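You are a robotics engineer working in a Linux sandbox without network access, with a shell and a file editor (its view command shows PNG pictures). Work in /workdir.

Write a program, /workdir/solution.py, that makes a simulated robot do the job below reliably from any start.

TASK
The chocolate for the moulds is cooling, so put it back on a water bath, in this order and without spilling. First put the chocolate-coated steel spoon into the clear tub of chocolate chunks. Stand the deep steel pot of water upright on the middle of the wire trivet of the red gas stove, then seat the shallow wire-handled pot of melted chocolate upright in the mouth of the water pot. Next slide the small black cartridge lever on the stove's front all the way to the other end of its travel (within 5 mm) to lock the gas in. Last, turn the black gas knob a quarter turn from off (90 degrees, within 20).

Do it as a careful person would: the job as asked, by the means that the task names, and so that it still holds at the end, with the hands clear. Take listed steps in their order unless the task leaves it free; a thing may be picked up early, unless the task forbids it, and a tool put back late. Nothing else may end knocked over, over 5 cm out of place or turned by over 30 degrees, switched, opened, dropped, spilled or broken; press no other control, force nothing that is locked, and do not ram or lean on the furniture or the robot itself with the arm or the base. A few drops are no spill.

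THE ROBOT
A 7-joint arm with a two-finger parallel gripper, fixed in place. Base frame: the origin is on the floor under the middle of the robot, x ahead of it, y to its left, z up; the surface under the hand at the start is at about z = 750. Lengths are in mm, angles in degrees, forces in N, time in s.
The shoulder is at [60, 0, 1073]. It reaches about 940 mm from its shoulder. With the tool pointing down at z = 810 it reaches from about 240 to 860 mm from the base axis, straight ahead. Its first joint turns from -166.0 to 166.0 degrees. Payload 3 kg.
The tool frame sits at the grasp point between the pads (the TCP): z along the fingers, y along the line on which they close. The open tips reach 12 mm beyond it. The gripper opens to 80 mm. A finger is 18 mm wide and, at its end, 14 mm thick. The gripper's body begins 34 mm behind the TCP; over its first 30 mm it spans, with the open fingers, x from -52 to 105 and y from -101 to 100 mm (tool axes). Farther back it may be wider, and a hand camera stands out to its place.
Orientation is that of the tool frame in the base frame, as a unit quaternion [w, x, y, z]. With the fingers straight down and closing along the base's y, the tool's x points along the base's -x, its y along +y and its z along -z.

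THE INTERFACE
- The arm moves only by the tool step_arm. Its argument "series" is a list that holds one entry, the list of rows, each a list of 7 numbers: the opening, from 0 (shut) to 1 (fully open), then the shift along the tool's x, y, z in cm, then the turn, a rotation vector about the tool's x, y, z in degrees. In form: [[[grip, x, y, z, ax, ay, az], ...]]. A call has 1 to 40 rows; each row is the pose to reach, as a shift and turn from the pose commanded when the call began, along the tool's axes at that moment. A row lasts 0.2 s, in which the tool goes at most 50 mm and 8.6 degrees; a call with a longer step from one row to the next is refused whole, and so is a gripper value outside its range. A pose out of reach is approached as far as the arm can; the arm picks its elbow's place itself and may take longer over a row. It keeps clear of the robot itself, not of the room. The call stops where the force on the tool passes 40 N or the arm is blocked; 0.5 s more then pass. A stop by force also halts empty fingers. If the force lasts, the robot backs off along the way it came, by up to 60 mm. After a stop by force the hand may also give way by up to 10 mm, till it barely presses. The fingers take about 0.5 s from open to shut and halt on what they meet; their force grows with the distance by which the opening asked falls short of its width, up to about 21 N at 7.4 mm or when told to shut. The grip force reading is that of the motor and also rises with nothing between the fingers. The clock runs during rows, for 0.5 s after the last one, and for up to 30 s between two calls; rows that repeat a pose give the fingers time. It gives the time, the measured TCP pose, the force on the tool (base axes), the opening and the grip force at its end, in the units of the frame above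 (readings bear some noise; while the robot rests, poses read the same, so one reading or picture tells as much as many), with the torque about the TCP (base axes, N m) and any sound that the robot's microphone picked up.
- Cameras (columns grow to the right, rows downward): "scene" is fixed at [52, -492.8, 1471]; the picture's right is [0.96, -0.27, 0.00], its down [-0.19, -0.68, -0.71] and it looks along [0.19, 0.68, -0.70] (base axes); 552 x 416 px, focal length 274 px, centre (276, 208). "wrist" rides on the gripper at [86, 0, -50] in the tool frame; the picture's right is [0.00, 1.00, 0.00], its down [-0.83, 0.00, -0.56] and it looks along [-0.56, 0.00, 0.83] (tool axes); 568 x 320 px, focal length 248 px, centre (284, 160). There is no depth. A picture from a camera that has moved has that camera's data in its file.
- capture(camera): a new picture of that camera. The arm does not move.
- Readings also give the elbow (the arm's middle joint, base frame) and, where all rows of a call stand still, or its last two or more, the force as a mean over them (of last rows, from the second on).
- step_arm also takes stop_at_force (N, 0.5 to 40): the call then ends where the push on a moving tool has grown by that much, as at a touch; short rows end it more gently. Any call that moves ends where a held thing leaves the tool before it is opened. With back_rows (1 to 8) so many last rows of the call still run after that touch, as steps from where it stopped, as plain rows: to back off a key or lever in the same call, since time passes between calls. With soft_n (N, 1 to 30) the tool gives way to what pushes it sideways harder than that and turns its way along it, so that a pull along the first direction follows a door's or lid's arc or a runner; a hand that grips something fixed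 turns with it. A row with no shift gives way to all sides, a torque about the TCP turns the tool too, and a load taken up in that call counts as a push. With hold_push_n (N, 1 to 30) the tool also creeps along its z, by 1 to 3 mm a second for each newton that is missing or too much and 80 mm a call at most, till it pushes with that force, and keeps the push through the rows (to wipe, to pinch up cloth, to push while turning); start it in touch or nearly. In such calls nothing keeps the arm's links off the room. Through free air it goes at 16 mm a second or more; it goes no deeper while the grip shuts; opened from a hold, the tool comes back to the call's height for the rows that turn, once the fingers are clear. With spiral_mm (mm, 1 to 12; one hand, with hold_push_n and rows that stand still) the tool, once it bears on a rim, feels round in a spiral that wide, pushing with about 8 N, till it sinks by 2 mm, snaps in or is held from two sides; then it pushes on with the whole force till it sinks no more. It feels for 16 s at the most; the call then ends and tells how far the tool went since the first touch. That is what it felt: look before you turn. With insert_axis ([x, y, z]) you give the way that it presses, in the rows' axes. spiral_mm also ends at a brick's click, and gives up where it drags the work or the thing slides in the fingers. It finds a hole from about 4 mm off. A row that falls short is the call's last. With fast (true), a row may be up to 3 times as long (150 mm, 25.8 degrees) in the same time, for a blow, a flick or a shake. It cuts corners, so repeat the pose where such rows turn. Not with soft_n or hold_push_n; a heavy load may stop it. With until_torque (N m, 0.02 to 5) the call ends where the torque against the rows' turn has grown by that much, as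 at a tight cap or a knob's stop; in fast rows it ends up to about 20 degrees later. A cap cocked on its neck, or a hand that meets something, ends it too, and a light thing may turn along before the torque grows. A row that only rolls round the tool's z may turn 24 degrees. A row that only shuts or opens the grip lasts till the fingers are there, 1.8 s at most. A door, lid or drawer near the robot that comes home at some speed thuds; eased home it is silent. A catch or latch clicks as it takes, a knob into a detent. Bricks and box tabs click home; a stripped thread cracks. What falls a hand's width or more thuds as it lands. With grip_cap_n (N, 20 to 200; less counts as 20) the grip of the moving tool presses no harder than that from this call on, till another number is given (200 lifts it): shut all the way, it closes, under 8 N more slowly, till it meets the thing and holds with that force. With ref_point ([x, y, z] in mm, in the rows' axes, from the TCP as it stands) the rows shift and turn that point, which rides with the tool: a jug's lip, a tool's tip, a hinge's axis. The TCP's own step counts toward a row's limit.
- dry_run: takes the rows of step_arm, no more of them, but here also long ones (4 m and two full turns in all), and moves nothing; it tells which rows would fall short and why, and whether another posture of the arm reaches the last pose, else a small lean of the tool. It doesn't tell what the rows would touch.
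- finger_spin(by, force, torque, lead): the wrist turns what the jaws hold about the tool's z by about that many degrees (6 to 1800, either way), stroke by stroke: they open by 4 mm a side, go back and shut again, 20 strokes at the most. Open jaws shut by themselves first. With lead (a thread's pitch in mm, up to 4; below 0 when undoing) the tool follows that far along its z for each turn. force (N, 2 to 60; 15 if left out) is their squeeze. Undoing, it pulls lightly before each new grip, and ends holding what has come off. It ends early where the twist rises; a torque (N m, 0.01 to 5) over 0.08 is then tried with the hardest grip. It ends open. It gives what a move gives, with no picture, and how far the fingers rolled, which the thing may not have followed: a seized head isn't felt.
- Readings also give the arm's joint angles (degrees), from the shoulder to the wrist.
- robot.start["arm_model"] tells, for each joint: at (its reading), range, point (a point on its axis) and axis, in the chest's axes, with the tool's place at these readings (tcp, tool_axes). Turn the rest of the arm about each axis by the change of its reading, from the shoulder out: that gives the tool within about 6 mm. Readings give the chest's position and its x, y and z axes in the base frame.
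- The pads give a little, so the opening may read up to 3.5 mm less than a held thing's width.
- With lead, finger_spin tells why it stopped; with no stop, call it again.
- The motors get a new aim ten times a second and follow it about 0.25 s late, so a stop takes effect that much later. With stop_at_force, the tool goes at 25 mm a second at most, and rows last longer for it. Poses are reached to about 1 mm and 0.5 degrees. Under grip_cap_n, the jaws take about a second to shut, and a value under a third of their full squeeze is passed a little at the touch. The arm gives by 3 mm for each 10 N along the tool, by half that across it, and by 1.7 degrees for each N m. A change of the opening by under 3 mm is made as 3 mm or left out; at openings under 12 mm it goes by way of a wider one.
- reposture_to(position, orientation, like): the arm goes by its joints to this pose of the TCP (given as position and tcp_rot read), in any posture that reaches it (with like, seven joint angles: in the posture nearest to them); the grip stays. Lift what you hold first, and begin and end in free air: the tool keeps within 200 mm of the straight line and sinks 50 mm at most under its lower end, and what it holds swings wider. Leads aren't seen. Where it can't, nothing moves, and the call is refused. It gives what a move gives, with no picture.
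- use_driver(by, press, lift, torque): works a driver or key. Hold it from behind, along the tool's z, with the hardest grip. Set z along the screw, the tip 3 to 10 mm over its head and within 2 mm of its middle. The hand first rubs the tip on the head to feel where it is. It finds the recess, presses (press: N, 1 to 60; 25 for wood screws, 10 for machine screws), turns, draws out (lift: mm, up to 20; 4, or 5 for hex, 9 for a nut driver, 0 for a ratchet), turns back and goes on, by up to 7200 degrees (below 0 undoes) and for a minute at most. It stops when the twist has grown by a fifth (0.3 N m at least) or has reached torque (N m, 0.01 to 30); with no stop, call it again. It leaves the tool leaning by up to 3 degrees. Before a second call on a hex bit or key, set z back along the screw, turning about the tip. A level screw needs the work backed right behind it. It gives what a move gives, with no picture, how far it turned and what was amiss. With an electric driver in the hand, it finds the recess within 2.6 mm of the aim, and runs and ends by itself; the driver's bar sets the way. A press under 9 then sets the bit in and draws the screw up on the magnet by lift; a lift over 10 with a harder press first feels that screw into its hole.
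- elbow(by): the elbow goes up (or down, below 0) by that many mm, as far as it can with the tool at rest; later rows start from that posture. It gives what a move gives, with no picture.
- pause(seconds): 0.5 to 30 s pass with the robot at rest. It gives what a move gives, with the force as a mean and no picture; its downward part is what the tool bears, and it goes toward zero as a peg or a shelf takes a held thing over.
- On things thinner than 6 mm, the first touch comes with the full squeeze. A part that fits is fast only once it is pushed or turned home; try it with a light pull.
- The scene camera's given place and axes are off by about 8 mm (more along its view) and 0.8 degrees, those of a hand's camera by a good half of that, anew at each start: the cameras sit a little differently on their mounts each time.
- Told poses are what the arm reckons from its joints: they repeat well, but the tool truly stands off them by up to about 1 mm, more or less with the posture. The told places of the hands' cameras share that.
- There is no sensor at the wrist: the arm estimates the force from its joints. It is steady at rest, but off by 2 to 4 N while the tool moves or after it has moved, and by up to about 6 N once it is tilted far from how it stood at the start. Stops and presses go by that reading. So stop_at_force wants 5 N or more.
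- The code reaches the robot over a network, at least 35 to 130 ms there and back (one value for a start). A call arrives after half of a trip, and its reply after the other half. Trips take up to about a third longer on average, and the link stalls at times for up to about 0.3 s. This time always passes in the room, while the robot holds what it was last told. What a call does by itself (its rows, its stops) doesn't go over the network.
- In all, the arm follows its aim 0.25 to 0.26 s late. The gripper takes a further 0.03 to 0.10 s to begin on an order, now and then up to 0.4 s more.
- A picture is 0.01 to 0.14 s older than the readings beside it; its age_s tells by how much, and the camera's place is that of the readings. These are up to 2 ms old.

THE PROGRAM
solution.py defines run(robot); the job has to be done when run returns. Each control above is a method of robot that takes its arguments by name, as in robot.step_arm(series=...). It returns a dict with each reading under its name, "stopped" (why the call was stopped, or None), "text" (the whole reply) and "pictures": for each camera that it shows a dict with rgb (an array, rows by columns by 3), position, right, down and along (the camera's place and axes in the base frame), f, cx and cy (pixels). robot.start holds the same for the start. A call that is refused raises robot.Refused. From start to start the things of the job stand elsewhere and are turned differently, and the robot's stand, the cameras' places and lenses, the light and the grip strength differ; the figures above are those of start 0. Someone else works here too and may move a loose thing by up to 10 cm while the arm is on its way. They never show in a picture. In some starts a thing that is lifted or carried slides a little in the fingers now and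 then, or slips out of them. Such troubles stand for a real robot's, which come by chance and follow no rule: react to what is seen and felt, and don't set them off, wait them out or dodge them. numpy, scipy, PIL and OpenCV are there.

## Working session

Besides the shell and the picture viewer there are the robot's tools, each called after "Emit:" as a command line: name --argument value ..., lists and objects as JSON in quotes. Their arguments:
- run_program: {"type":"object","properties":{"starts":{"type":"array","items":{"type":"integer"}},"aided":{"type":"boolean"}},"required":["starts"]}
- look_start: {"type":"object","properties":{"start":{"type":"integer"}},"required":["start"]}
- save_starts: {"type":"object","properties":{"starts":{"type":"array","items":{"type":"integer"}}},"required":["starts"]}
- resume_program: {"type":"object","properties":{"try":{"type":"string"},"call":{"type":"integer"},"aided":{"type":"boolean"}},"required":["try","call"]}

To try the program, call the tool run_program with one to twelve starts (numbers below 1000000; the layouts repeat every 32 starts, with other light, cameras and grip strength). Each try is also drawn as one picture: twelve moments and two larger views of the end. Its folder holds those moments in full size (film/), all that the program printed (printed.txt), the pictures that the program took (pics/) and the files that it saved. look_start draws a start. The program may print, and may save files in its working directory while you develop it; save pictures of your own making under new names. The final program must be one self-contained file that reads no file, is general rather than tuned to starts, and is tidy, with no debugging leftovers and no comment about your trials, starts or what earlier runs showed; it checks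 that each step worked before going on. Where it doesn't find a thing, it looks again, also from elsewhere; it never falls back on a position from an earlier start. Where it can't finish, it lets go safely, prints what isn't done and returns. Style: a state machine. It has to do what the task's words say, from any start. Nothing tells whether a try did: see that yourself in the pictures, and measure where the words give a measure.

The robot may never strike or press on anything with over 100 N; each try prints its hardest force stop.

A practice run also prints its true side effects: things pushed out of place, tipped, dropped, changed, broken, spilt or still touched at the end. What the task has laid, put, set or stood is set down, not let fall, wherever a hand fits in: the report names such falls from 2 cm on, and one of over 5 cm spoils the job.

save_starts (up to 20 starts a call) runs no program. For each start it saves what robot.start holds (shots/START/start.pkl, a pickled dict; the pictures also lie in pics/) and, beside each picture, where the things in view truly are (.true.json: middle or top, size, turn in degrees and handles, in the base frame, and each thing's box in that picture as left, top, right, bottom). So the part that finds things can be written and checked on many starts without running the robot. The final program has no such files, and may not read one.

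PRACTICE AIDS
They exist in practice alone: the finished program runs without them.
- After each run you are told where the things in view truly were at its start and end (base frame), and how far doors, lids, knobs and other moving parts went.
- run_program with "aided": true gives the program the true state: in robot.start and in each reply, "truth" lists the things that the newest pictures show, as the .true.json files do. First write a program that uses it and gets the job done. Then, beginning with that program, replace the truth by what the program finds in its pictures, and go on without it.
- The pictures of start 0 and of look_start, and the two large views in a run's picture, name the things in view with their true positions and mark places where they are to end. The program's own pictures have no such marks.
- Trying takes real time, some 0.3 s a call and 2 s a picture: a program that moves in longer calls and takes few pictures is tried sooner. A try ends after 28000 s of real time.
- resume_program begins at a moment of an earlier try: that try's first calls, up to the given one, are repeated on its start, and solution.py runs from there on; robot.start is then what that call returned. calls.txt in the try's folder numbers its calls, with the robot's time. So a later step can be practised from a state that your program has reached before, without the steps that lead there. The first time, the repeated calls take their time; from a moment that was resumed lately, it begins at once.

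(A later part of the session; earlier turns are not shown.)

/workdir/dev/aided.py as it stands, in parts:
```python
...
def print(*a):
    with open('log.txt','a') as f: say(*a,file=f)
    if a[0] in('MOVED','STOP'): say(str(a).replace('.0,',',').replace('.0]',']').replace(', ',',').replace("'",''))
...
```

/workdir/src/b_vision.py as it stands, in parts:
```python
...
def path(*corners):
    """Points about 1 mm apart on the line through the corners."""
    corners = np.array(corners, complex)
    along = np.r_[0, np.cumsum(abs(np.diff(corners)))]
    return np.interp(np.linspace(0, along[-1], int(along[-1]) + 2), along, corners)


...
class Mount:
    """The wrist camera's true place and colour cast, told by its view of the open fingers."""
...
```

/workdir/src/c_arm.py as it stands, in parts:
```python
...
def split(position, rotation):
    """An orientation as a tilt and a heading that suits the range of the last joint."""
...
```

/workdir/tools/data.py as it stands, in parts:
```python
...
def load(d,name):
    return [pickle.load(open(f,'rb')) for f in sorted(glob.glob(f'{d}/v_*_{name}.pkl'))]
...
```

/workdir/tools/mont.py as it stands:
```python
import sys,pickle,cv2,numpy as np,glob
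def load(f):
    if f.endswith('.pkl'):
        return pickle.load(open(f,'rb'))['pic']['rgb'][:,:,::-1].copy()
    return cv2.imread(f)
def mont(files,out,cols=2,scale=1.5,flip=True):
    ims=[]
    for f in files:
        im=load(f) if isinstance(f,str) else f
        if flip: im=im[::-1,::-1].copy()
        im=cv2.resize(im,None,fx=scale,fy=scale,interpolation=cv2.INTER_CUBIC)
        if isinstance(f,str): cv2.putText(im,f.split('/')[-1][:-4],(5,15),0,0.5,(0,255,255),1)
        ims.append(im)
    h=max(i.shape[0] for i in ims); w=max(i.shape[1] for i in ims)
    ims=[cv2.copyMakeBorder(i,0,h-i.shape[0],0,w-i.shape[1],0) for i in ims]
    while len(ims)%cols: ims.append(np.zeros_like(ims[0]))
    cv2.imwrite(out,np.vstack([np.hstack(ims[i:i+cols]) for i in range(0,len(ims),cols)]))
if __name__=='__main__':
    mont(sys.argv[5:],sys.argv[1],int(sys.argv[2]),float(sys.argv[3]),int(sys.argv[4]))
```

Emit:
run_program --starts '[5212,5313,5414,5515,5616,5717,5818,5919,6020,6121,6222,6323]'

```text
start 5212: the program ran to its end; ended at 264 s after 144 calls; force stops 0; side effects: none; picture: runs/030_start5212/film.png
truly, at the start (base frame, mm): dessert spoon middle [628.0, 49.0, 764.0], turned -89.0 degrees; chocolate chunk tub middle [844.0, 296.0, 794.0], turned -84.0 degrees; steel water pot middle [330.0, -138.0, 797.0], turned -31.0 degrees; stove trivet top [806.0, -49.0, 865.0], turned -90.0 degrees; melting pot middle [588.0, 343.0, 784.0], turned -100.0 degrees; cartridge lever middle [669.0, -213.0, 818.0], slid to 0.0 (shut 0.0, open 34.0); gas knob middle [669.0, -157.0, 798.0], turned to 0.0 degrees (shut 0.0, open 170.0); chopping board middle [608.0, -125.0, 754.0], turned -93.0 degrees
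truly, at the end (base frame, mm): dessert spoon middle [842.0, 298.0, 825.0], turned -98.0 degrees; chocolate chunk tub middle [844.0, 296.0, 794.0], turned -85.0 degrees; steel water pot middle [809.0, -67.0, 912.0], turned 176.0 degrees; melting pot middle [777.0, -29.0, 946.0], turned -120.0 degrees; cartridge lever middle [669.0, -213.0, 784.0], slid to 34.0 (shut 0.0, open 34.0); gas knob middle [669.0, -157.0, 798.0], turned to 90.1 degrees (shut 0.0, open 170.0); chopping board middle [608.0, -125.0, 754.0], turned -93.0 degrees; cartridge cover middle [816.0, -210.0, 832.0], turned to -0.0 degrees (shut 0.0, open 100.0); foil wrapper middle [668.0, -377.0, 751.0], its own corners [[619.0, -369.0, 751.0], [647.0, -422.0, 751.0], [717.0, -385.0, 750.0], [689.0, -332.0, 751.0]], 100% lying open; wire trivet middle [812.0, -40.0, 853.0], turned -90.0 degrees; foil wrapper middle [671.0, -383.0, 751.0], its own corners [[621.0, -387.0, 751.0], [661.0, -432.0, 751.0], [721.0, -379.0, 751.0], [681.0, -334.0, 751.0]], 100% lying open; foil wrapper middle [674.0, -385.0, 751.0], its own corners [[624.0, -383.0, 751.0], [658.0, -432.0, 751.0], [724.0, -387.0, 751.0], [690.0, -338.0, 751.0]], 100% lying open; portable gas stove middle [810.0, -77.0, 806.0], turned -91.0 degrees; gas cartridge middle [824.0, -200.0, 803.0], turned -91.0 degrees; label sheet middle [703.0, -416.0, 750.0], its own corners [[501.0, -272.0, 750.0], [507.0, -569.0, 751.0], [905.0, -560.0, 750.0], [899.0, -263.0, 750.0]], 100% lying open; filled mould middle [589.0, 175.0, 753.0], turned 2.0 degrees
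truly, parts that move: cartridge lever slides from 0 (shut) to 34 (open) mm: 0 at the start, 0 to 34 on the way, 34 at the end; gas knob turns from 0 (shut) to 170 (open) degrees: 0 at the start, 0 to 90.1 on the way, 90.1 at the end; cartridge cover turns from 0 (shut) to 100 (open) degrees: -0 at the start, -0 to -0 on the way, -0 at the end
Done.

start 5313: the program ran to its end; ended at 259 s after 144 calls; force stops 0; side effects: none; picture: runs/030_start5313/film.png
truly, at the start (base frame, mm): dessert spoon middle [628.0, -1.0, 764.0], turned -89.0 degrees; chocolate chunk tub middle [844.0, 245.0, 794.0], turned -85.0 degrees; steel water pot middle [345.0, -133.0, 797.0], turned -52.0 degrees; stove trivet top [806.0, -99.0, 865.0], turned -90.0 degrees; melting pot middle [589.0, 292.0, 784.0], turned -100.0 degrees; cartridge lever middle [669.0, -263.0, 818.0], slid to 0.0 (shut 0.0, open 34.0); gas knob middle [669.0, -207.0, 798.0], turned to 0.0 degrees (shut 0.0, open 170.0); filled mould middle [589.0, 125.0, 753.0], turned 2.0 degrees; wire trivet middle [812.0, -91.0, 853.0], turned -90.0 degrees; chopping board middle [608.0, -175.0, 754.0], turned -93.0 degrees; portable gas stove middle [810.0, -128.0, 806.0], turned -91.0 degrees
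truly, at the end (base frame, mm): dessert spoon middle [841.0, 247.0, 825.0], turned -97.0 degrees; chocolate chunk tub middle [844.0, 245.0, 794.0], turned -85.0 degrees; steel water pot middle [807.0, -114.0, 912.0], turned 169.0 degrees; stove trivet top [806.0, -99.0, 865.0], turned -90.0 degrees; melting pot middle [778.0, -76.0, 946.0], turned -120.0 degrees; cartridge lever middle [669.0, -263.0, 784.0], slid to 34.0 (shut 0.0, open 34.0); gas knob middle [669.0, -207.0, 798.0], turned to 90.1 degrees (shut 0.0, open 170.0); chopping board middle [608.0, -175.0, 754.0], turned -93.0 degrees; cartridge cover middle [816.0, -260.0, 832.0], turned to -0.0 degrees (shut 0.0, open 100.0); wire trivet middle [812.0, -90.0, 853.0], turned -90.0 degrees; foil wrapper middle [668.0, -427.0, 751.0], its own corners [[619.0, -419.0, 751.0], [647.0, -472.0, 751.0], [717.0, -435.0, 750.0], [689.0, -382.0, 751.0]], 100% lying open; foil wrapper middle [671.0, -433.0, 751.0], its own corners [[621.0, -437.0, 751.0], [660.0, -482.0, 751.0], [721.0, -430.0, 751.0], [681.0, -384.0, 751.0]], 100% lying open; foil wrapper middle [674.0, -435.0, 751.0], its own corners [[624.0, -433.0, 751.0], [658.0, -482.0, 751.0], [724.0, -438.0, 751.0], [690.0, -388.0, 751.0]], 100% lying open; portable gas stove middle [810.0, -127.0, 806.0], turned -91.0 degrees; gas cartridge middle [824.0, -250.0, 803.0], turned -91.0 degrees; label sheet middle [703.0, -466.0, 750.0], its own corners [[501.0, -322.0, 750.0], [507.0, -619.0, 751.0], [905.0, -610.0, 750.0], [899.0, -314.0, 750.0]], 100% lying open
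truly, parts that move: cartridge lever slides from 0 (shut) to 34 (open) mm: 0 at the start, 0 to 34 on the way, 34 at the end; gas knob turns from 0 (shut) to 170 (open) degrees: 0 at the start, 0 to 90.1 on the way, 90.1 at the end; cartridge cover turns from 0 (shut) to 100 (open) degrees: -0 at the start, -0 to -0 on the way, -0 at the end
Done.

start 5414: the program ran to its end; ended at 256 s after 143 calls; force stops 0; side effects: none; picture: runs/030_start5414/film.png
truly, at the start (base frame, mm): dessert spoon middle [628.0, 99.0, 764.0], turned -89.0 degrees; chocolate chunk tub middle [844.0, 345.0, 794.0], turned -85.0 degrees; steel water pot middle [378.0, 108.0, 797.0], turned 81.0 degrees; stove trivet top [806.0, 1.0, 865.0], turned -90.0 degrees; melting pot middle [589.0, 392.0, 784.0], turned -100.0 degrees; water bath top [396.0, 105.0, 790.0], turned 103.0 degrees; cartridge lever middle [669.0, -163.0, 818.0], slid to 0.0 (shut 0.0, open 34.0); gas knob middle [669.0, -107.0, 798.0], turned to 0.0 degrees (shut 0.0, open 170.0); foil wrapper middle [668.0, -327.0, 751.0], its own corners [[619.0, -319.0, 751.0], [647.0, -372.0, 751.0], [717.0, -335.0, 750.0], [689.0, -282.0, 751.0]], 100% lying open; foil wrapper middle [671.0, -333.0, 751.0], its own corners [[621.0, -337.0, 751.0], [660.0, -382.0, 751.0], [721.0, -330.0, 751.0], [681.0, -284.0, 751.0]], 100% lying open; chopping board middle [608.0, -75.0, 754.0], turned -93.0 degrees; foil wrapper middle [674.0, -335.0, 751.0], its own corners [[624.0, -333.0, 751.0], [658.0, -382.0, 751.0], [724.0, -338.0, 751.0], [690.0, -288.0, 751.0]], 100% lying open; label sheet middle [703.0, -366.0, 750.0], its own corners [[501.0, -222.0, 750.0], [507.0, -519.0, 751.0], [905.0,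 -510.0, 750.0], [899.0, -214.0, 750.0]], 100% lying open
truly, at the end (base frame, mm): dessert spoon middle [841.0, 348.0, 825.0], turned -98.0 degrees; chocolate chunk tub middle [844.0, 345.0, 794.0], turned -85.0 degrees; steel water pot middle [813.0, -19.0, 912.0], turned -178.0 degrees; stove trivet top [806.0, 1.0, 865.0], turned -90.0 degrees; melting pot middle [780.0, 19.0, 946.0], turned -121.0 degrees; cartridge lever middle [669.0, -163.0, 784.0], slid to 34.0 (shut 0.0, open 34.0); gas knob middle [669.0, -107.0, 798.0], turned to 90.3 degrees (shut 0.0, open 170.0); chopping board middle [608.0, -75.0, 754.0], turned -93.0 degrees; cartridge cover middle [816.0, -160.0, 832.0], turned to -0.0 degrees (shut 0.0, open 100.0); wire trivet middle [812.0, 10.0, 853.0], turned -90.0 degrees; foil wrapper middle [668.0, -327.0, 751.0], its own corners [[619.0, -319.0, 751.0], [647.0, -372.0, 751.0], [717.0, -335.0, 750.0], [689.0, -282.0, 751.0]], 100% lying open; foil wrapper middle [671.0, -333.0, 751.0], its own corners [[621.0, -337.0, 751.0], [660.0, -382.0, 751.0], [721.0, -330.0, 751.0], [681.0, -284.0, 751.0]], 100% lying open; foil wrapper middle [674.0, -335.0, 751.0], its own corners [[624.0, -333.0, 751.0], [658.0, -382.0, 751.0], [724.0, -338.0, 751.0], [690.0, -288.0, 751.0]], 100% lying open; portable gas stove middle [810.0, -27.0, 806.0], turned -91.0 degrees; gas cartridge middle [824.0, -150.0, 803.0], turned 89.0 degrees; label sheet middle [703.0, -366.0, 750.0], its own corners [[501.0, -222.0, 750.0], [507.0, -519.0, 751.0], [905.0, -510.0, 750.0], [899.0, -214.0, 750.0]], 100% lying open
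truly, parts that move: cartridge lever slides from 0 (shut) to 34 (open) mm: 0 at the start, 0 to 34 on the way, 34 at the end; gas knob turns from 0 (shut) to 170 (open) degrees: 0 at the start, 0 to 90.3 on the way, 90.3 at the end; cartridge cover turns from 0 (shut) to 100 (open) degrees: -0 at the start, -0 to -0 on the way, -0 at the end
Done.

start 5515: the program ran to its end; ended at 331 s after 181 calls; force stops 0; side effects: none; picture: runs/030_start5515/film.png
truly, at the start (base frame, mm): dessert spoon middle [628.0, 99.0, 764.0], turned -89.0 degrees; chocolate chunk tub middle [844.0, 345.0, 794.0], turned -85.0 degrees; steel water pot middle [318.0, -218.0, 797.0], turned 79.0 degrees; stove trivet top [806.0, 1.0, 865.0], turned -90.0 degrees; melting pot middle [589.0, 392.0, 784.0], turned -100.0 degrees; water bath top [336.0, -221.0, 790.0], turned 101.0 degrees; cartridge lever middle [669.0, -163.0, 818.0], slid to 0.0 (shut 0.0, open 34.0); gas knob middle [669.0, -107.0, 798.0], turned to 0.0 degrees (shut 0.0, open 170.0); filled mould middle [589.0, 225.0, 753.0], turned 2.0 degrees
truly, at the end (base frame, mm): dessert spoon middle [845.0, 348.0, 833.0], turned -97.0 degrees; chocolate chunk tub middle [844.0, 345.0, 794.0], turned -85.0 degrees; steel water pot middle [809.0, 22.0, 912.0], turned 1.0 degrees; stove trivet top [806.0, 1.0, 865.0], turned -90.0 degrees; melting pot middle [776.0, 21.0, 947.0], turned -120.0 degrees; cartridge lever middle [669.0, -163.0, 784.0], slid to 34.0 (shut 0.0, open 34.0); gas knob middle [669.0, -107.0, 798.0], turned to 90.3 degrees (shut 0.0, open 170.0); chopping board middle [608.0, -75.0, 754.0], turned -93.0 degrees; cartridge cover middle [817.0, -160.0, 832.0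], turned to -0.0 degrees (shut 0.0, open 100.0); foil wrapper middle [668.0, -327.0, 751.0], its own corners [[619.0, -319.0, 751.0], [647.0, -372.0, 751.0], [717.0, -335.0, 750.0], [689.0, -282.0, 751.0]], 100% lying open; wire trivet middle [812.0, 9.0, 853.0], turned -90.0 degrees; foil wrapper middle [671.0, -333.0, 751.0], its own corners [[621.0, -337.0, 751.0], [660.0, -382.0, 751.0], [721.0, -330.0, 751.0], [681.0, -284.0, 751.0]], 100% lying open; foil wrapper middle [674.0, -335.0, 751.0], its own corners [[624.0, -333.0, 751.0], [658.0, -382.0, 751.0], [724.0, -338.0, 751.0], [690.0, -288.0, 751.0]], 100% lying open; portable gas stove middle [810.0, -28.0, 806.0], turned -91.0 degrees; label sheet middle [703.0, -366.0, 750.0], its own corners [[501.0, -222.0, 750.0], [507.0, -519.0, 751.0], [905.0, -510.0, 750.0], [899.0, -214.0, 750.0]], 100% lying open; filled mould middle [588.0, 226.0, 753.0], turned 2.0 degrees
truly, parts that move: cartridge lever slides from 0 (shut) to 34 (open) mm: 0 at the start, 0 to 34 on the way, 34 at the end; gas knob turns from 0 (shut) to 170 (open) degrees: 0 at the start, 0 to 90.3 on the way, 90.3 at the end; cartridge cover turns from 0 (shut) to 100 (open) degrees: -0 at the start, -0 to -0 on the way, -0 at the end
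lay_spoon: something is in the way of the spoon
check_spoon: the spoon is not in the tub
Done.

start 5616: the program ran to its end; ended at 273 s after 144 calls; force stops 0; side effects: none; picture: runs/030_start5616/film.png
truly, at the start (base frame, mm): dessert spoon middle [628.0, -201.0, 764.0], turned -89.0 degrees; chocolate chunk tub middle [844.0, 45.0, 794.0], turned -85.0 degrees; steel water pot middle [388.0, -503.0, 797.0], turned 137.0 degrees; stove trivet top [806.0, -299.0, 865.0], turned -90.0 degrees; melting pot middle [588.0, 92.0, 784.0], turned -100.0 degrees; water bath top [401.0, -489.0, 790.0], turned 159.0 degrees; cartridge lever middle [669.0, -463.0, 818.0], slid to 0.0 (shut 0.0, open 34.0); gas knob middle [669.0, -407.0, 798.0], turned to 0.0 degrees (shut 0.0, open 170.0)
truly, at the end (base frame, mm): dessert spoon middle [840.0, 45.0, 824.0], turned -97.0 degrees; chocolate chunk tub middle [844.0, 45.0, 794.0], turned -85.0 degrees; steel water pot middle [802.0, -314.0, 912.0], turned 160.0 degrees; melting pot middle [776.0, -277.0, 946.0], turned -121.0 degrees; cartridge lever middle [669.0, -463.0, 784.0], slid to 34.0 (shut 0.0, open 34.0); gas knob middle [669.0, -407.0, 798.0], turned to 89.9 degrees (shut 0.0, open 170.0); chopping board middle [608.0, -375.0, 754.0], turned -93.0 degrees; cartridge cover middle [816.0, -460.0, 832.0], turned to -0.0 degrees (shut 0.0, open 100.0); wire trivet middle [812.0, -291.0, 853.0], turned -90.0 degrees; foil wrapper middle [668.0, -627.0, 751.0], its own corners [[618.0, -619.0, 751.0], [647.0, -672.0, 751.0], [717.0, -635.0, 750.0], [689.0, -582.0, 751.0]], 100% lying open; foil wrapper middle [671.0, -633.0, 751.0], its own corners [[621.0, -637.0, 751.0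], [660.0, -682.0, 751.0], [721.0, -630.0, 751.0], [681.0, -584.0, 751.0]], 100% lying open; foil wrapper middle [674.0, -635.0, 751.0], its own corners [[624.0, -633.0, 751.0], [657.0, -682.0, 751.0], [724.0, -638.0, 751.0], [690.0, -588.0, 751.0]], 100% lying open; portable gas stove middle [810.0, -327.0, 806.0], turned -91.0 degrees; gas cartridge middle [824.0, -450.0, 803.0], turned -91.0 degrees; label sheet middle [703.0, -666.0, 750.0], its own corners [[501.0, -522.0, 750.0], [507.0, -819.0, 751.0], [905.0, -810.0, 750.0], [899.0, -514.0, 750.0]], 100% lying open; filled mould middle [589.0, -75.0, 753.0], turned 2.0 degrees
truly, parts that move: cartridge lever slides from 0 (shut) to 34 (open) mm: 0 at the start, 0 to 34 on the way, 34 at the end; gas knob turns from 0 (shut) to 170 (open) degrees: 0 at the start, 0 to 89.9 on the way, 89.9 at the end; cartridge cover turns from 0 (shut) to 100 (open) degrees: -0 at the start, -0 to -0 on the way, -0 at the end
Done.

start 5717: the program ran to its end; ended at 275 s after 148 calls; force stops 1, the hardest at 40 N; side effects: none; picture: runs/030_start5717/film.png
truly, at the start (base frame, mm): dessert spoon middle [628.0, 99.0, 764.0], turned -89.0 degrees; chocolate chunk tub middle [844.0, 345.0, 794.0], turned -85.0 degrees; steel water pot middle [362.0, -250.0, 797.0], turned -96.0 degrees; stove trivet top [806.0, 1.0, 865.0], turned -90.0 degrees; melting pot middle [589.0, 392.0, 784.0], turned -100.0 degrees; cartridge lever middle [669.0, -163.0, 818.0], slid to 0.0 (shut 0.0, open 34.0); gas knob middle [669.0, -107.0, 798.0], turned to 0.0 degrees (shut 0.0, open 170.0); chopping board middle [608.0, -75.0, 754.0], turned -93.0 degrees; wire trivet middle [812.0, 9.0, 853.0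], turned -90.0 degrees; portable gas stove middle [810.0, -28.0, 806.0], turned -91.0 degrees; cartridge cover middle [817.0, -160.0, 832.0], turned to -0.0 degrees (shut 0.0, open 100.0); filled mould middle [589.0, 225.0, 753.0], turned 2.0 degrees; gas cartridge middle [824.0, -150.0, 802.0], turned -91.0 degrees
truly, at the end (base frame, mm): dessert spoon middle [847.0, 350.0, 829.0], turned -113.0 degrees; chocolate chunk tub middle [844.0, 345.0, 794.0], turned -85.0 degrees; steel water pot middle [808.0, -13.0, 912.0], turned 175.0 degrees; stove trivet top [806.0, 1.0, 865.0], turned -90.0 degrees; melting pot middle [778.0, 26.0, 946.0], turned -120.0 degrees; cartridge lever middle [669.0, -163.0, 784.0], slid to 34.0 (shut 0.0, open 34.0); gas knob middle [669.0, -107.0, 798.0], turned to 90.2 degrees (shut 0.0, open 170.0); chopping board middle [608.0, -75.0, 754.0], turned -93.0 degrees; cartridge cover middle [816.0, -160.0, 832.0], turned to -0.0 degrees (shut 0.0, open 100.0); foil wrapper middle [668.0, -327.0, 751.0], its own corners [[619.0, -319.0, 751.0], [647.0, -372.0, 751.0], [717.0, -335.0, 750.0], [689.0, -282.0, 751.0]], 100% lying open; wire trivet middle [812.0, 9.0, 853.0], turned -90.0 degrees; foil wrapper middle [671.0, -333.0, 751.0], its own corners [[621.0, -337.0, 751.0], [660.0, -382.0, 751.0], [721.0, -330.0, 751.0], [681.0, -284.0, 751.0]], 100% lying open; foil wrapper middle [674.0, -335.0, 751.0], its own corners [[624.0, -333.0, 751.0], [658.0, -382.0, 751.0], [724.0, -338.0, 751.0], [690.0, -288.0, 751.0]], 100% lying open; portable gas stove middle [810.0, -27.0, 806.0], turned -91.0 degrees; gas cartridge middle [824.0, -150.0, 803.0], turned -91.0 degrees; label sheet middle [703.0, -366.0, 750.0], its own corners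 [[501.0, -222.0, 750.0], [507.0, -519.0, 751.0], [905.0, -510.0, 750.0], [899.0, -214.0, 750.0]], 100% lying open
truly, parts that move: cartridge lever slides from 0 (shut) to 34 (open) mm: 0 at the start, 0 to 34 on the way, 34 at the end; gas knob turns from 0 (shut) to 170 (open) degrees: 0 at the start, 0 to 90.2 on the way, 90.2 at the end; cartridge cover turns from 0 (shut) to 100 (open) degrees: -0 at the start, -0 to -0 on the way, -0 at the end
turn_knob: a move was stopped: stopped in row 1: the force on the tool passed its limit at 40 N (the readings are from after the stop); the commanded pose is now the measured one
Done.

start 5818: the program ran to its end; ended at 265 s after 145 calls; force stops 0; side effects: none; picture: runs/030_start5818/film.png
truly, at the start (base frame, mm): dessert spoon middle [628.0, -201.0, 764.0], turned -89.0 degrees; chocolate chunk tub middle [844.0, 46.0, 794.0], turned -84.0 degrees; steel water pot middle [354.0, -462.0, 797.0], turned 34.0 degrees; stove trivet top [806.0, -299.0, 865.0], turned -90.0 degrees; melting pot middle [588.0, 93.0, 784.0], turned -100.0 degrees; water bath top [364.0, -478.0, 790.0], turned 56.0 degrees; cartridge lever middle [669.0, -463.0, 818.0], slid to 0.0 (shut 0.0, open 34.0); gas knob middle [669.0, -407.0, 798.0], turned to 0.0 degrees (shut 0.0, open 170.0)
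truly, at the end (base frame, mm): dessert spoon middle [843.0, 48.0, 825.0], turned -99.0 degrees; chocolate chunk tub middle [844.0, 46.0, 794.0], turned -85.0 degrees; steel water pot middle [801.0, -314.0, 912.0], turned 157.0 degrees; melting pot middle [773.0, -276.0, 947.0], turned -120.0 degrees; cartridge lever middle [669.0, -463.0, 784.0], slid to 34.0 (shut 0.0, open 34.0); gas knob middle [669.0, -407.0, 798.0], turned to 89.8 degrees (shut 0.0, open 170.0); chopping board middle [608.0, -375.0, 754.0], turned -93.0 degrees; cartridge cover middle [816.0, -460.0, 832.0], turned to -0.0 degrees (shut 0.0, open 100.0); foil wrapper middle [668.0, -627.0, 751.0], its own corners [[619.0, -619.0, 751.0], [647.0, -672.0, 751.0], [717.0, -635.0, 750.0], [689.0, -582.0, 751.0]], 100% lying open; wire trivet middle [812.0, -290.0, 853.0], turned -90.0 degrees; foil wrapper middle [671.0, -633.0, 751.0], its own corners [[621.0, -637.0, 751.0], [661.0, -682.0, 751.0], [721.0, -629.0, 751.0], [681.0, -584.0, 751.0]], 100% lying open; foil wrapper middle [674.0, -635.0, 751.0], its own corners [[624.0, -633.0, 751.0], [658.0, -682.0, 751.0], [724.0, -637.0, 751.0], [690.0, -588.0, 751.0]], 100% lying open; portable gas stove middle [810.0, -327.0, 806.0], turned -91.0 degrees; gas cartridge middle [824.0, -450.0, 803.0], turned -91.0 degrees; label sheet middle [703.0, -666.0, 750.0], its own corners [[501.0, -522.0, 750.0], [507.0, -819.0, 751.0], [905.0, -810.0, 750.0], [899.0, -513.0, 750.0]], 100% lying open; filled mould middle [589.0, -75.0, 753.0], turned 2.0 degrees
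truly, parts that move: cartridge lever slides from 0 (shut) to 34 (open) mm: 0 at the start, 0 to 34 on the way, 34 at the end; gas knob turns from 0 (shut) to 170 (open) degrees: 0 at the start, 0 to 89.8 on the way, 89.8 at the end; cartridge cover turns from 0 (shut) to 100 (open) degrees: -0 at the start, -0 to -0 on the way, -0 at the end
Done.

start 5919: the program ran to its end; ended at 268 s after 144 calls; force stops 0; side effects: none; picture: runs/030_start5919/film.png
truly, at the start (base frame, mm): dessert spoon middle [628.0, -201.0, 764.0], turned -89.0 degrees; chocolate chunk tub middle [844.0, 46.0, 794.0], turned -84.0 degrees; steel water pot middle [399.0, -164.0, 797.0], turned -9.0 degrees; stove trivet top [806.0, -299.0, 865.0], turned -90.0 degrees; melting pot middle [588.0, 93.0, 784.0], turned -100.0 degrees; water bath top [396.0, -182.0, 790.0], turned 13.0 degrees; cartridge lever middle [669.0, -463.0, 818.0], slid to 0.0 (shut 0.0, open 34.0); gas knob middle [669.0, -407.0, 798.0], turned to 0.0 degrees (shut 0.0, open 170.0); chopping board middle [608.0, -375.0, 754.0], turned -93.0 degrees
truly, at the end (base frame, mm): dessert spoon middle [842.0, 48.0, 825.0], turned -98.0 degrees; chocolate chunk tub middle [844.0, 46.0, 794.0], turned -85.0 degrees; steel water pot middle [803.0, -314.0, 912.0], turned 160.0 degrees; melting pot middle [776.0, -276.0, 947.0], turned -120.0 degrees; cartridge lever middle [669.0, -463.0, 784.0], slid to 34.0 (shut 0.0, open 34.0); gas knob middle [669.0, -407.0, 798.0], turned to 90.1 degrees (shut 0.0, open 170.0); chopping board middle [608.0, -375.0, 754.0], turned -93.0 degrees; cartridge cover middle [816.0, -460.0, 832.0], turned to -0.0 degrees (shut 0.0, open 100.0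); foil wrapper middle [668.0, -627.0, 751.0], its own corners [[619.0, -619.0, 751.0], [647.0, -672.0, 751.0], [717.0, -635.0, 750.0], [689.0, -582.0, 751.0]], 100% lying open; wire trivet middle [812.0, -290.0, 853.0], turned -90.0 degrees; foil wrapper middle [671.0, -633.0, 751.0], its own corners [[621.0, -637.0, 751.0], [661.0, -682.0, 751.0], [721.0, -629.0, 751.0], [681.0, -584.0, 751.0]], 100% lying open; foil wrapper middle [674.0, -635.0, 751.0], its own corners [[624.0, -633.0, 751.0], [658.0, -682.0, 751.0], [724.0, -637.0, 751.0], [690.0, -588.0, 751.0]], 100% lying open; portable gas stove middle [810.0, -327.0, 806.0], turned -91.0 degrees; gas cartridge middle [824.0, -450.0, 803.0], turned 89.0 degrees; label sheet middle [703.0, -666.0, 750.0], its own corners [[501.0, -522.0, 750.0], [507.0, -819.0, 751.0], [905.0, -810.0, 750.0], [899.0, -513.0, 750.0]], 100% lying open; filled mould middle [589.0, -75.0, 753.0], turned 2.0 degrees
truly, parts that move: cartridge lever slides from 0 (shut) to 34 (open) mm: 0 at the start, 0 to 34 on the way, 34 at the end; gas knob turns from 0 (shut) to 170 (open) degrees: 0 at the start, 0 to 90.2 on the way, 90.1 at the end; cartridge cover turns from 0 (shut) to 100 (open) degrees: -0 at the start, -0 to -0 on the way, -0 at the end
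Done.

start 6020: the program ran to its end; ended at 255 s after 143 calls; force stops 0; side effects: none; picture: runs/030_start6020/film.png
truly, at the start (base frame, mm): dessert spoon middle [678.0, 49.0, 764.0], turned -89.0 degrees; chocolate chunk tub middle [894.0, 296.0, 794.0], turned -84.0 degrees; steel water pot middle [307.0, -123.0, 797.0], turned 73.0 degrees; stove trivet top [856.0, -49.0, 865.0], turned -90.0 degrees; melting pot middle [638.0, 343.0, 784.0], turned -100.0 degrees; water bath top [325.0, -128.0, 790.0], turned 95.0 degrees; cartridge lever middle [719.0, -213.0, 818.0], slid to 0.0 (shut 0.0, open 34.0); gas knob middle [719.0, -157.0, 798.0], turned to 0.0 degrees (shut 0.0, open 170.0); chopping board middle [658.0, -125.0, 754.0], turned -93.0 degrees; filled mould middle [639.0, 175.0, 753.0], turned 2.0 degrees
truly, at the end (base frame, mm): dessert spoon middle [895.0, 300.0, 825.0], turned -100.0 degrees; chocolate chunk tub middle [894.0, 296.0, 794.0], turned -85.0 degrees; steel water pot middle [860.0, -30.0, 912.0], turned -11.0 degrees; melting pot middle [822.0, -29.0, 947.0], turned -121.0 degrees; cartridge lever middle [719.0, -213.0, 784.0], slid to 34.0 (shut 0.0, open 34.0); gas knob middle [719.0, -157.0, 798.0], turned to 89.9 degrees (shut 0.0, open 170.0); chopping board middle [658.0, -125.0, 754.0], turned -93.0 degrees; cartridge cover middle [866.0, -210.0, 832.0], turned to -0.0 degrees (shut 0.0, open 100.0); foil wrapper middle [718.0, -377.0, 751.0], its own corners [[669.0, -369.0, 751.0], [697.0, -422.0, 751.0], [767.0, -385.0, 750.0], [739.0, -332.0, 751.0]], 100% lying open; wire trivet middle [862.0, -40.0, 853.0], turned -90.0 degrees; foil wrapper middle [721.0, -383.0, 751.0],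 its own corners [[671.0, -387.0, 751.0], [711.0, -432.0, 751.0], [771.0, -379.0, 751.0], [731.0, -334.0, 751.0]], 100% lying open; foil wrapper middle [724.0, -385.0, 751.0], its own corners [[674.0, -383.0, 751.0], [708.0, -432.0, 751.0], [774.0, -387.0, 751.0], [740.0, -338.0, 751.0]], 100% lying open; portable gas stove middle [860.0, -77.0, 806.0], turned -91.0 degrees; gas cartridge middle [874.0, -200.0, 803.0], turned 89.0 degrees; label sheet middle [753.0, -416.0, 750.0], its own corners [[551.0, -272.0, 750.0], [557.0, -569.0, 751.0], [955.0, -560.0, 750.0], [949.0, -263.0, 750.0]], 100% lying open; filled mould middle [639.0, 175.0, 753.0], turned 2.0 degrees
truly, parts that move: cartridge lever slides from 0 (shut) to 34 (open) mm: 0 at the start, 0 to 34 on the way, 34 at the end; gas knob turns from 0 (shut) to 170 (open) degrees: 0 at the start, 0 to 90 on the way, 89.9 at the end; cartridge cover turns from 0 (shut) to 100 (open) degrees: -0 at the start, -0 to -0 on the way, -0 at the end
Done.

start 6121: the program ran to its end; ended at 270 s after 146 calls; force stops 0; side effects: none; picture: runs/030_start6121/film.png
truly, at the start (base frame, mm): dessert spoon middle [628.0, 99.0, 764.0], turned -89.0 degrees; chocolate chunk tub middle [844.0, 345.0, 794.0], turned -85.0 degrees; steel water pot middle [292.0, -173.0, 797.0], turned -27.0 degrees; stove trivet top [806.0, 1.0, 865.0], turned -90.0 degrees; melting pot middle [589.0, 392.0, 784.0], turned -100.0 degrees; water bath top [284.0, -190.0, 790.0], turned -5.0 degrees; cartridge lever middle [669.0, -163.0, 818.0], slid to 0.0 (shut 0.0, open 34.0); gas knob middle [669.0, -107.0, 798.0], turned to 0.0 degrees (shut 0.0, open 170.0); filled mould middle [589.0,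 225.0, 753.0], turned 2.0 degrees
truly, at the end (base frame, mm): dessert spoon middle [848.0, 351.0, 828.0], turned -114.0 degrees; chocolate chunk tub middle [844.0, 345.0, 794.0], turned -85.0 degrees; steel water pot middle [815.0, -21.0, 912.0], turned 180.0 degrees; stove trivet top [806.0, 1.0, 865.0], turned -90.0 degrees; melting pot middle [781.0, 17.0, 946.0], turned -120.0 degrees; cartridge lever middle [669.0, -163.0, 784.0], slid to 34.0 (shut 0.0, open 34.0); gas knob middle [669.0, -107.0, 798.0], turned to 90.1 degrees (shut 0.0, open 170.0); chopping board middle [608.0, -75.0, 754.0], turned -93.0 degrees; cartridge cover middle [816.0, -160.0, 832.0], turned to -0.0 degrees (shut 0.0, open 100.0); foil wrapper middle [668.0, -327.0, 751.0], its own corners [[619.0, -319.0, 751.0], [647.0, -372.0, 751.0], [717.0, -335.0, 750.0], [689.0, -282.0, 751.0]], 100% lying open; wire trivet middle [812.0, 9.0, 853.0], turned -90.0 degrees; foil wrapper middle [671.0, -333.0, 751.0], its own corners [[621.0, -337.0, 751.0], [660.0, -382.0, 751.0], [721.0, -330.0, 751.0], [681.0, -284.0, 751.0]], 100% lying open; foil wrapper middle [674.0, -335.0, 751.0], its own corners [[624.0, -333.0, 751.0], [658.0, -382.0, 751.0], [724.0, -338.0, 751.0], [690.0, -288.0, 751.0]], 100% lying open; portable gas stove middle [810.0, -28.0, 806.0], turned -91.0 degrees; gas cartridge middle [824.0, -150.0, 803.0], turned -91.0 degrees; label sheet middle [703.0, -366.0, 750.0], its own corners [[501.0, -222.0, 750.0], [507.0, -519.0, 751.0], [905.0, -510.0, 750.0], [899.0, -214.0, 750.0]], 100% lying open
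truly, parts that move: cartridge lever slides from 0 (shut) to 34 (open) mm: 0 at the start, 0 to 34 on the way, 34 at the end; gas knob turns from 0 (shut) to 170 (open) degrees: 0 at the start, 0 to 90.1 on the way, 90.1 at the end; cartridge cover turns from 0 (shut) to 100 (open) degrees: -0 at the start, -0 to -0 on the way, -0 at the end
Done.

start 6222: the program ran to its end; ended at 300 s after 161 calls; force stops 0; side effects: none; picture: runs/030_start6222/film.png
truly, at the start (base frame, mm): dessert spoon middle [628.0, 99.0, 764.0], turned -89.0 degrees; chocolate chunk tub middle [844.0, 346.0, 794.0], turned -84.0 degrees; steel water pot middle [314.0, 161.0, 797.0], turned -100.0 degrees; stove trivet top [806.0, 1.0, 865.0], turned -90.0 degrees; melting pot middle [588.0, 393.0, 784.0], turned -100.0 degrees; cartridge lever middle [669.0, -163.0, 818.0], slid to 0.0 (shut 0.0, open 34.0); gas knob middle [669.0, -107.0, 798.0], turned to 0.0 degrees (shut 0.0, open 170.0); filled mould middle [589.0, 225.0, 753.0], turned 2.0 degrees; wire trivet middle [812.0, 9.0, 853.0], turned -90.0 degrees
truly, at the end (base frame, mm): dessert spoon middle [840.0, 346.0, 825.0], turned -96.0 degrees; chocolate chunk tub middle [844.0, 346.0, 794.0], turned -85.0 degrees; steel water pot middle [807.0, 21.0, 912.0], turned 3.0 degrees; melting pot middle [775.0, 21.0, 946.0], turned -120.0 degrees; cartridge lever middle [669.0, -163.0, 784.0], slid to 34.0 (shut 0.0, open 34.0); gas knob middle [669.0, -107.0, 798.0], turned to 90.1 degrees (shut 0.0, open 170.0); chopping board middle [608.0, -75.0, 754.0], turned -93.0 degrees; cartridge cover middle [816.0, -160.0, 832.0], turned to -0.0 degrees (shut 0.0, open 100.0); foil wrapper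 middle [668.0, -327.0, 751.0], its own corners [[619.0, -319.0, 751.0], [647.0, -372.0, 751.0], [717.0, -335.0, 750.0], [689.0, -282.0, 751.0]], 100% lying open; wire trivet middle [812.0, 10.0, 853.0], turned -90.0 degrees; foil wrapper middle [671.0, -333.0, 751.0], its own corners [[621.0, -337.0, 751.0], [661.0, -382.0, 751.0], [721.0, -329.0, 751.0], [681.0, -284.0, 751.0]], 100% lying open; foil wrapper middle [674.0, -335.0, 751.0], its own corners [[624.0, -333.0, 751.0], [658.0, -382.0, 751.0], [724.0, -337.0, 751.0], [690.0, -288.0, 751.0]], 100% lying open; portable gas stove middle [810.0, -27.0, 806.0], turned -91.0 degrees; label sheet middle [703.0, -366.0, 750.0], its own corners [[501.0, -222.0, 750.0], [507.0, -519.0, 751.0], [905.0, -510.0, 750.0], [899.0, -213.0, 750.0]], 100% lying open; filled mould middle [589.0, 225.0, 753.0], turned 2.0 degrees
truly, parts that move: cartridge lever slides from 0 (shut) to 34 (open) mm: 0 at the start, 0 to 34 on the way, 34 at the end; gas knob turns from 0 (shut) to 170 (open) degrees: 0 at the start, 0 to 90.1 on the way, 90.1 at the end; cartridge cover turns from 0 (shut) to 100 (open) degrees: -0 at the start, -0 to -0 on the way, -0 at the end
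take_melting_pot: a move was stopped: stopped in row 8: the held thing left the tool; the commanded pose is now the measured one
Done.

start 6323: the program ran to its end; ended at 291 s after 206 calls; force stops 0; side effects: none; picture: runs/030_start6323/film.png
truly, at the start (base frame, mm): dessert spoon middle [628.0, 149.0, 764.0], turned -89.0 degrees; chocolate chunk tub middle [844.0, 395.0, 794.0], turned -85.0 degrees; steel water pot middle [370.0, 142.0, 797.0], turned 31.0 degrees; stove trivet top [806.0, 51.0, 865.0], turned -90.0 degrees; melting pot middle [589.0, 442.0, 784.0], turned -100.0 degrees; water bath top [380.0, 126.0, 790.0], turned 53.0 degrees; cartridge lever middle [669.0, -113.0, 818.0], slid to 0.0 (shut 0.0, open 34.0); gas knob middle [669.0, -57.0, 798.0], turned to 0.0 degrees (shut 0.0, open 170.0); filled mould middle [589.0, 275.0, 753.0], turned 2.0 degrees; chopping board middle [608.0, -25.0, 754.0], turned -93.0 degrees
truly, at the end (base frame, mm): dessert spoon middle [847.0, 398.0, 833.0], turned -99.0 degrees; chocolate chunk tub middle [844.0, 395.0, 794.0], turned -85.0 degrees; steel water pot middle [370.0, 142.0, 797.0], turned 31.0 degrees; stove trivet top [806.0, 51.0, 865.0], turned -90.0 degrees; melting pot middle [589.0, 442.0, 784.0], turned -100.0 degrees; water bath top [380.0, 126.0, 790.0], turned 53.0 degrees; cartridge lever middle [669.0, -113.0, 818.0], slid to 0.0 (shut 0.0, open 34.0); gas knob middle [669.0, -57.0, 798.0], turned to 0.0 degrees (shut 0.0, open 170.0)
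truly, parts that move: cartridge lever slides from 0 (shut) to 34 (open) mm: 0 at the start, 0 to 0 on the way, 0 at the end; gas knob turns from 0 (shut) to 170 (open) degrees: 0 at the start, 0 to 0 on the way, 0 at the end; cartridge cover turns from 0 (shut) to 100 (open) degrees: -0 at the start, -0 to -0 on the way, -0 at the end
take_water_pot: the water pot is not to be seen
take_water_pot: the water pot is not to be seen
take_water_pot: the water pot is not to be seen
take_water_pot: the water pot is not to be seen
take_water_pot: the water pot is not to be seen
Not done: the water pot on the trivet, the melting pot in the water pot, the cartridge locked, the gas knob turned, the hand drawn back.
```

```bash
cd /workdir && python3 - <<'E'
import glob,json,cv2,numpy as np,sys
sys.path.insert(0,'tools')
ims=[]
for d in sorted(glob.glob('runs/029_*')):
    best=None
    for j in sorted(glob.glob(d+'/pics/*_wrist.json')):
        p=json.load(open(j))
        if p['position'][2]>1120 and p['position'][0]>560: best=j
    im=cv2.imread(best[:-5]+'.png')[::-1,::-1].copy()
    im=im[50:290,150:420].copy()
    cv2.putText(im,d[-4:],(5,15),0,0.5,(0,255,255),1); ims.append(cv2.resize(im,None,fx=1.2,fy=1.2))
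cv2.imwrite('tmp/seats.png',np.vstack([np.hstack(ims[i:i+4]) for i in range(0,12,4)]))
E
```

```text
(no output)
```

View /workdir/tmp/seats.png

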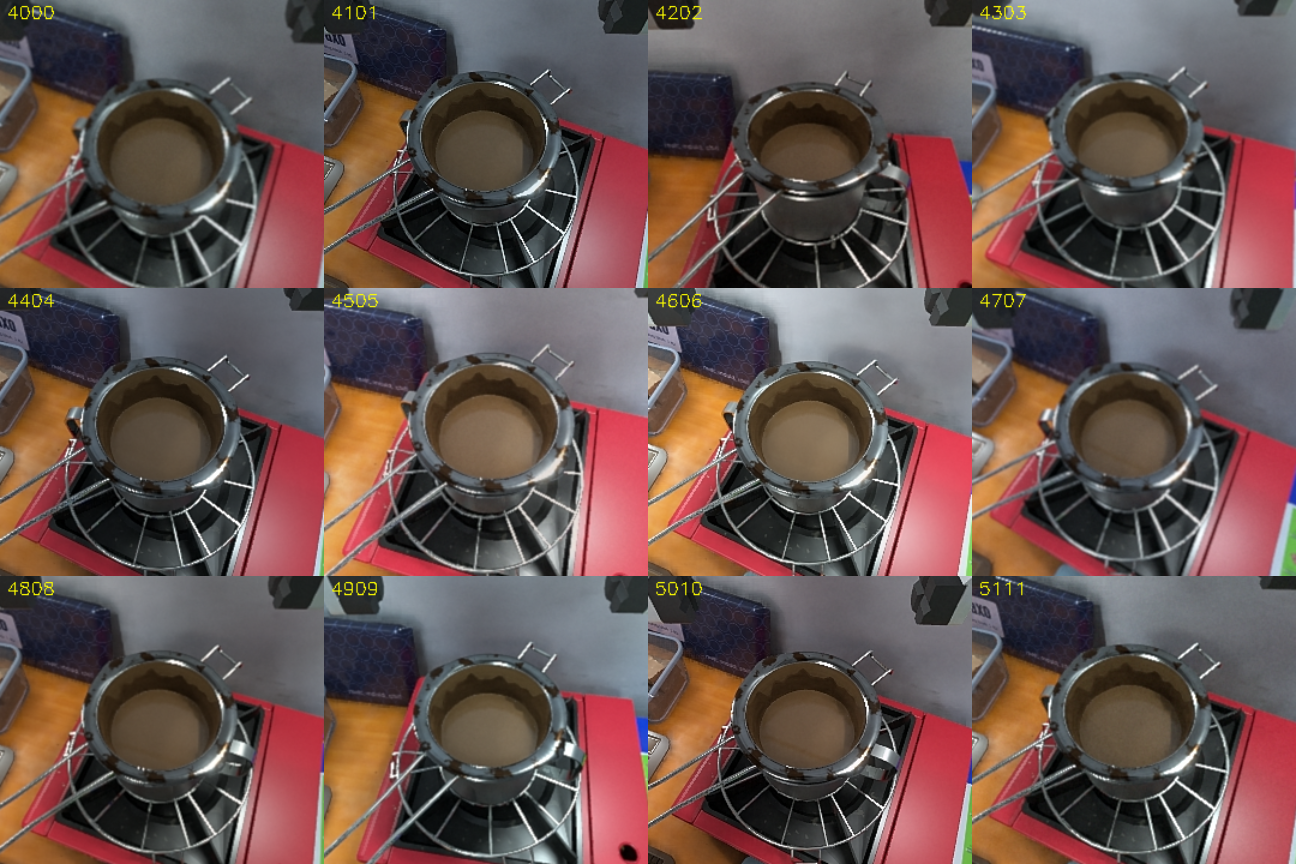

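```bash
cd /workdir && cat tools/data.py | head -60; head -c 700 runs/030_start6323/pics/$(ls runs/030_start6323/pics | grep json | sed -n 5p); echo; ls runs/030_start6323/pics | grep png | tr '\n' ' '; echo; sed -n 1,12p runs/030_start6323/calls.txt | cut -c1-200; echo; tail -32 runs/030_start5717/calls.txt | cut -c1-260
```

```text
import glob,pickle,os,re
def runs(pat='0*'): return sorted(d for d in glob.glob('/workdir/runs/'+pat) if os.path.exists(d+'/v_01_survey.pkl'))
def load(d,name):
    return [pickle.load(open(f,'rb')) for f in sorted(glob.glob(f'{d}/v_*_{name}.pkl'))]
import numpy as np
from scipy.spatial.transform import Rotation as Ro
def way(d): return np.array([np.cos(np.radians(d)),np.sin(np.radians(d)),0])
def fixed(d,v):
    x=pickle.load(open('/workdir/tmp/ba.pkl','rb'))[os.path.basename(d)]
    p=dict(v['pic']); A=np.stack([p['right'],p['down'],p['along']],1)
    p['position']=p['position']+A@x[:3]; A=A@Ro.from_rotvec(np.radians(x[3:])).as_matrix()
    p['right'],p['down'],p['along']=A.T; return p
def at(p,z): return np.array([p[0],p[1],z],float)
def spoon(T): t=T['dessert spoon']; return np.array(t['centre']),t['yaw']+180
def tub(T): t=T['chocolate chunk tub']; return at(t['centre'],838),t['yaw']+180
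def water(T): t=T['steel water pot']; h=t['yaw']+90; return np.array(t['centre'])-18*way(h)+[0,0,47],h
def melt(T): t=T['melting pot']; h=t['yaw']+270; return np.array(t['centre'])-41*way(h)+[0,0,22],h
def trivet(T): return np.array(T['stove trivet']['top']),-1
{"position": [443.3, -178.6, 1203.2], "right": [0.4262, 0.9047, -0.0004], "down": [0.7965, -0.375, 0.4742], "along": [0.4288, -0.2024, -0.8804], "f": 247.8, "cx": 284.0, "cy": 160.0, "age_s": 0.13}
000_scene.png 000_wrist.png 003_wrist.png 006_wrist.png 008_wrist.png 010_wrist.png 013_wrist.png 017_wrist.png 019_wrist.png 024_wrist.png 027_wrist.png 032_wrist.png 034_wrist.png 037_wrist.png 046_wrist.png 056_wrist.png 059_wrist.png 062_wrist.png 065_wrist.png 068_wrist.png 070_wrist.png 072_wrist.png 075_wrist.png 077_wrist.png 079_wrist.png 082_wrist.png 085_wrist.png 088_wrist.png 090_wrist.png 097_wrist.png 099_wrist.png 103_wrist.png 105_wrist.png 107_wrist.png 110_wrist.png 112_wrist.png 114_wrist.png 117_wrist.png 119_wrist.png 122_wrist.png 125_wrist.png 127_wrist.png 134_wrist.png 136_wrist.png 139_wrist.png 142_wrist.png 144_wrist.png 146_wrist.png 148_wrist.png 150_wrist.png 153_wrist.png 155_wrist.png 158_wrist.png 160_wrist.png 163_wrist.png 169_wrist.png 172_wrist.png 175_wrist.png 177_wrist.png 179_wrist.png 181_wrist.png 184_wrist.png 186_wrist.png 188_wrist.png 190_wrist.png 193_wrist.png 196_wrist.png 198_wrist.png 205_wrist.png 208_wrist.png 211_wrist.png 213_wrist.png 215_wrist.png 217_wrist.png 220_wrist.png 222_wrist.png 224_wrist.png 226_wrist.png 229_wrist.png 231_wrist.png 234_wrist.png 
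1 1.5 s reposture_to
2 3.0 s step_arm
3 3.1 s capture
4 6.0 s step_arm
5 6.0 s capture
6 8.2 s step_arm
7 8.2 s capture
8 10.4 s step_arm
9 10.4 s capture
10 12.6 s step_arm
11 12.6 s capture
12 25.0 s step_arm

117 218.4 s step_arm
118 223.3 s step_arm
119 223.4 s capture
120 226.2 s step_arm
121 226.3 s capture
122 230.1 s step_arm
123 232.1 s step_arm
124 232.2 s capture
125 234.2 s step_arm
126 236.1 s step_arm
127 238.9 s step_arm
128 241.3 s step_arm
129 243.0 s step_arm
130 244.0 s step_arm
131 245.1 s step_arm
132 245.2 s capture
133 246.3 s step_arm
134 246.4 s capture
135 248.4 s step_arm
136 251.9 s step_arm
137 253.9 s step_arm
138 254.9 s step_arm
139 256.8 s step_arm
140 258.6 s step_arm
141 261.3 s step_arm
142 266.3 s reposture_to
143 269.4 s step_arm
144 271.2 s step_arm
145 271.3 s capture
146 272.4 s step_arm
147 272.5 s capture
148 274.6 s step_arm
```

```bash
cd /workdir && cat > tools/pics.py <<'E'
import glob,json,cv2,numpy as np
def load(d):
    out=[]
    for j in sorted(glob.glob(d+'/pics/*_wrist.json')):
        p=json.load(open(j)); p={k:(np.array(v) if isinstance(v,list) else v) for k,v in p.items()}
        p['rgb']=cv2.imread(j[:-5]+'.png')[:,:,::-1].copy(); p['name']=j.split('/')[-1][:3]; out.append(p)
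    return out
E
python3 - <<'E'
import sys,glob; sys.path[:0]=['.','tools']
import numpy as np, solution as S, pics
for d in sorted(glob.glob('runs/029_*')+glob.glob('runs/030_*')):
    P=pics.load(d); m=S.Mount(P[1:6]); print(d[-4:],m.shift.round(1),round(m.quality,2),m.gain.round(2))
E
python3 tools/mont.py tmp/m.png 3 0.75 1 $(ls runs/030_start6323/pics/*_wrist.png | sed -n '2,6p;18,27p')
```

```text
4000 [-0.7  5.5  9.5] 0.29 [1.13 1.1  1.11]
4101 [-0.3 -0.1 -0.6] 0.37 [1.14 1.1  1.07]
4202 [ 1.  -2.6 -2.2] 0.32 [1.19 1.29 1.34]
4303 [-3.5 -7.4 -4.8] 0.3 [1.08 1.06 1.04]
4404 [ 0.4 -1.7  5.5] 0.34 [1.17 1.14 1.1 ]
4505 [ 1.8 -1.2 15.3] 0.29 [0.74 0.77 0.77]
4606 [ 0.5  1.  -1. ] 0.36 [0.82 0.84 0.85]
4707 [-3.4 -0.6 -9.5] 0.29 [0.99 0.97 0.91]
4808 [-2.1 -0.9 -1.8] 0.32 [1.06 1.08 1.1 ]
4909 [ 3.3 -0.1 -4.1] 0.34 [0.97 0.93 0.92]
5010 [-1.2  2.  -8.9] 0.32 [0.98 1.03 1.03]
5111 [-1.2 -3.3  8.6] 0.31 [0.98 0.98 0.99]
5212 [-1.9  3.1 -0.3] 0.29 [1.08 1.07 1.07]
5313 [ 1.8  5.  -3. ] 0.29 [1.   0.97 0.93]
5414 [ 1.7 -0.  -6.4] 0.34 [1.17 1.12 1.08]
5515 [ 1.3 -0.9  1.1] 0.34 [1.   1.   0.99]
5616 [1.1 1.7 8.3] 0.4 [1.04 1.03 1.02]
5717 [-2.4  0.9  2.5] 0.32 [1.   0.94 0.94]
5818 [-3.1  0.9  4.7] 0.43 [1.14 1.14 1.15]
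5919 [ 5.3  1.5 -8.3] 0.36 [1.02 1.01 0.99]
6020 [ 2.1  4.1 10. ] 0.33 [1.13 1.18 1.24]
6121 [-1.   4.5 -3.2] 0.32 [0.89 0.87 0.85]
6222 [ 3.4 -2.7 -9.7] 0.32 [1.17 1.16 1.11]
6323 [ -1.   -0.3 -10.5] 0.37 [1.25 1.22 1.2 ]
```

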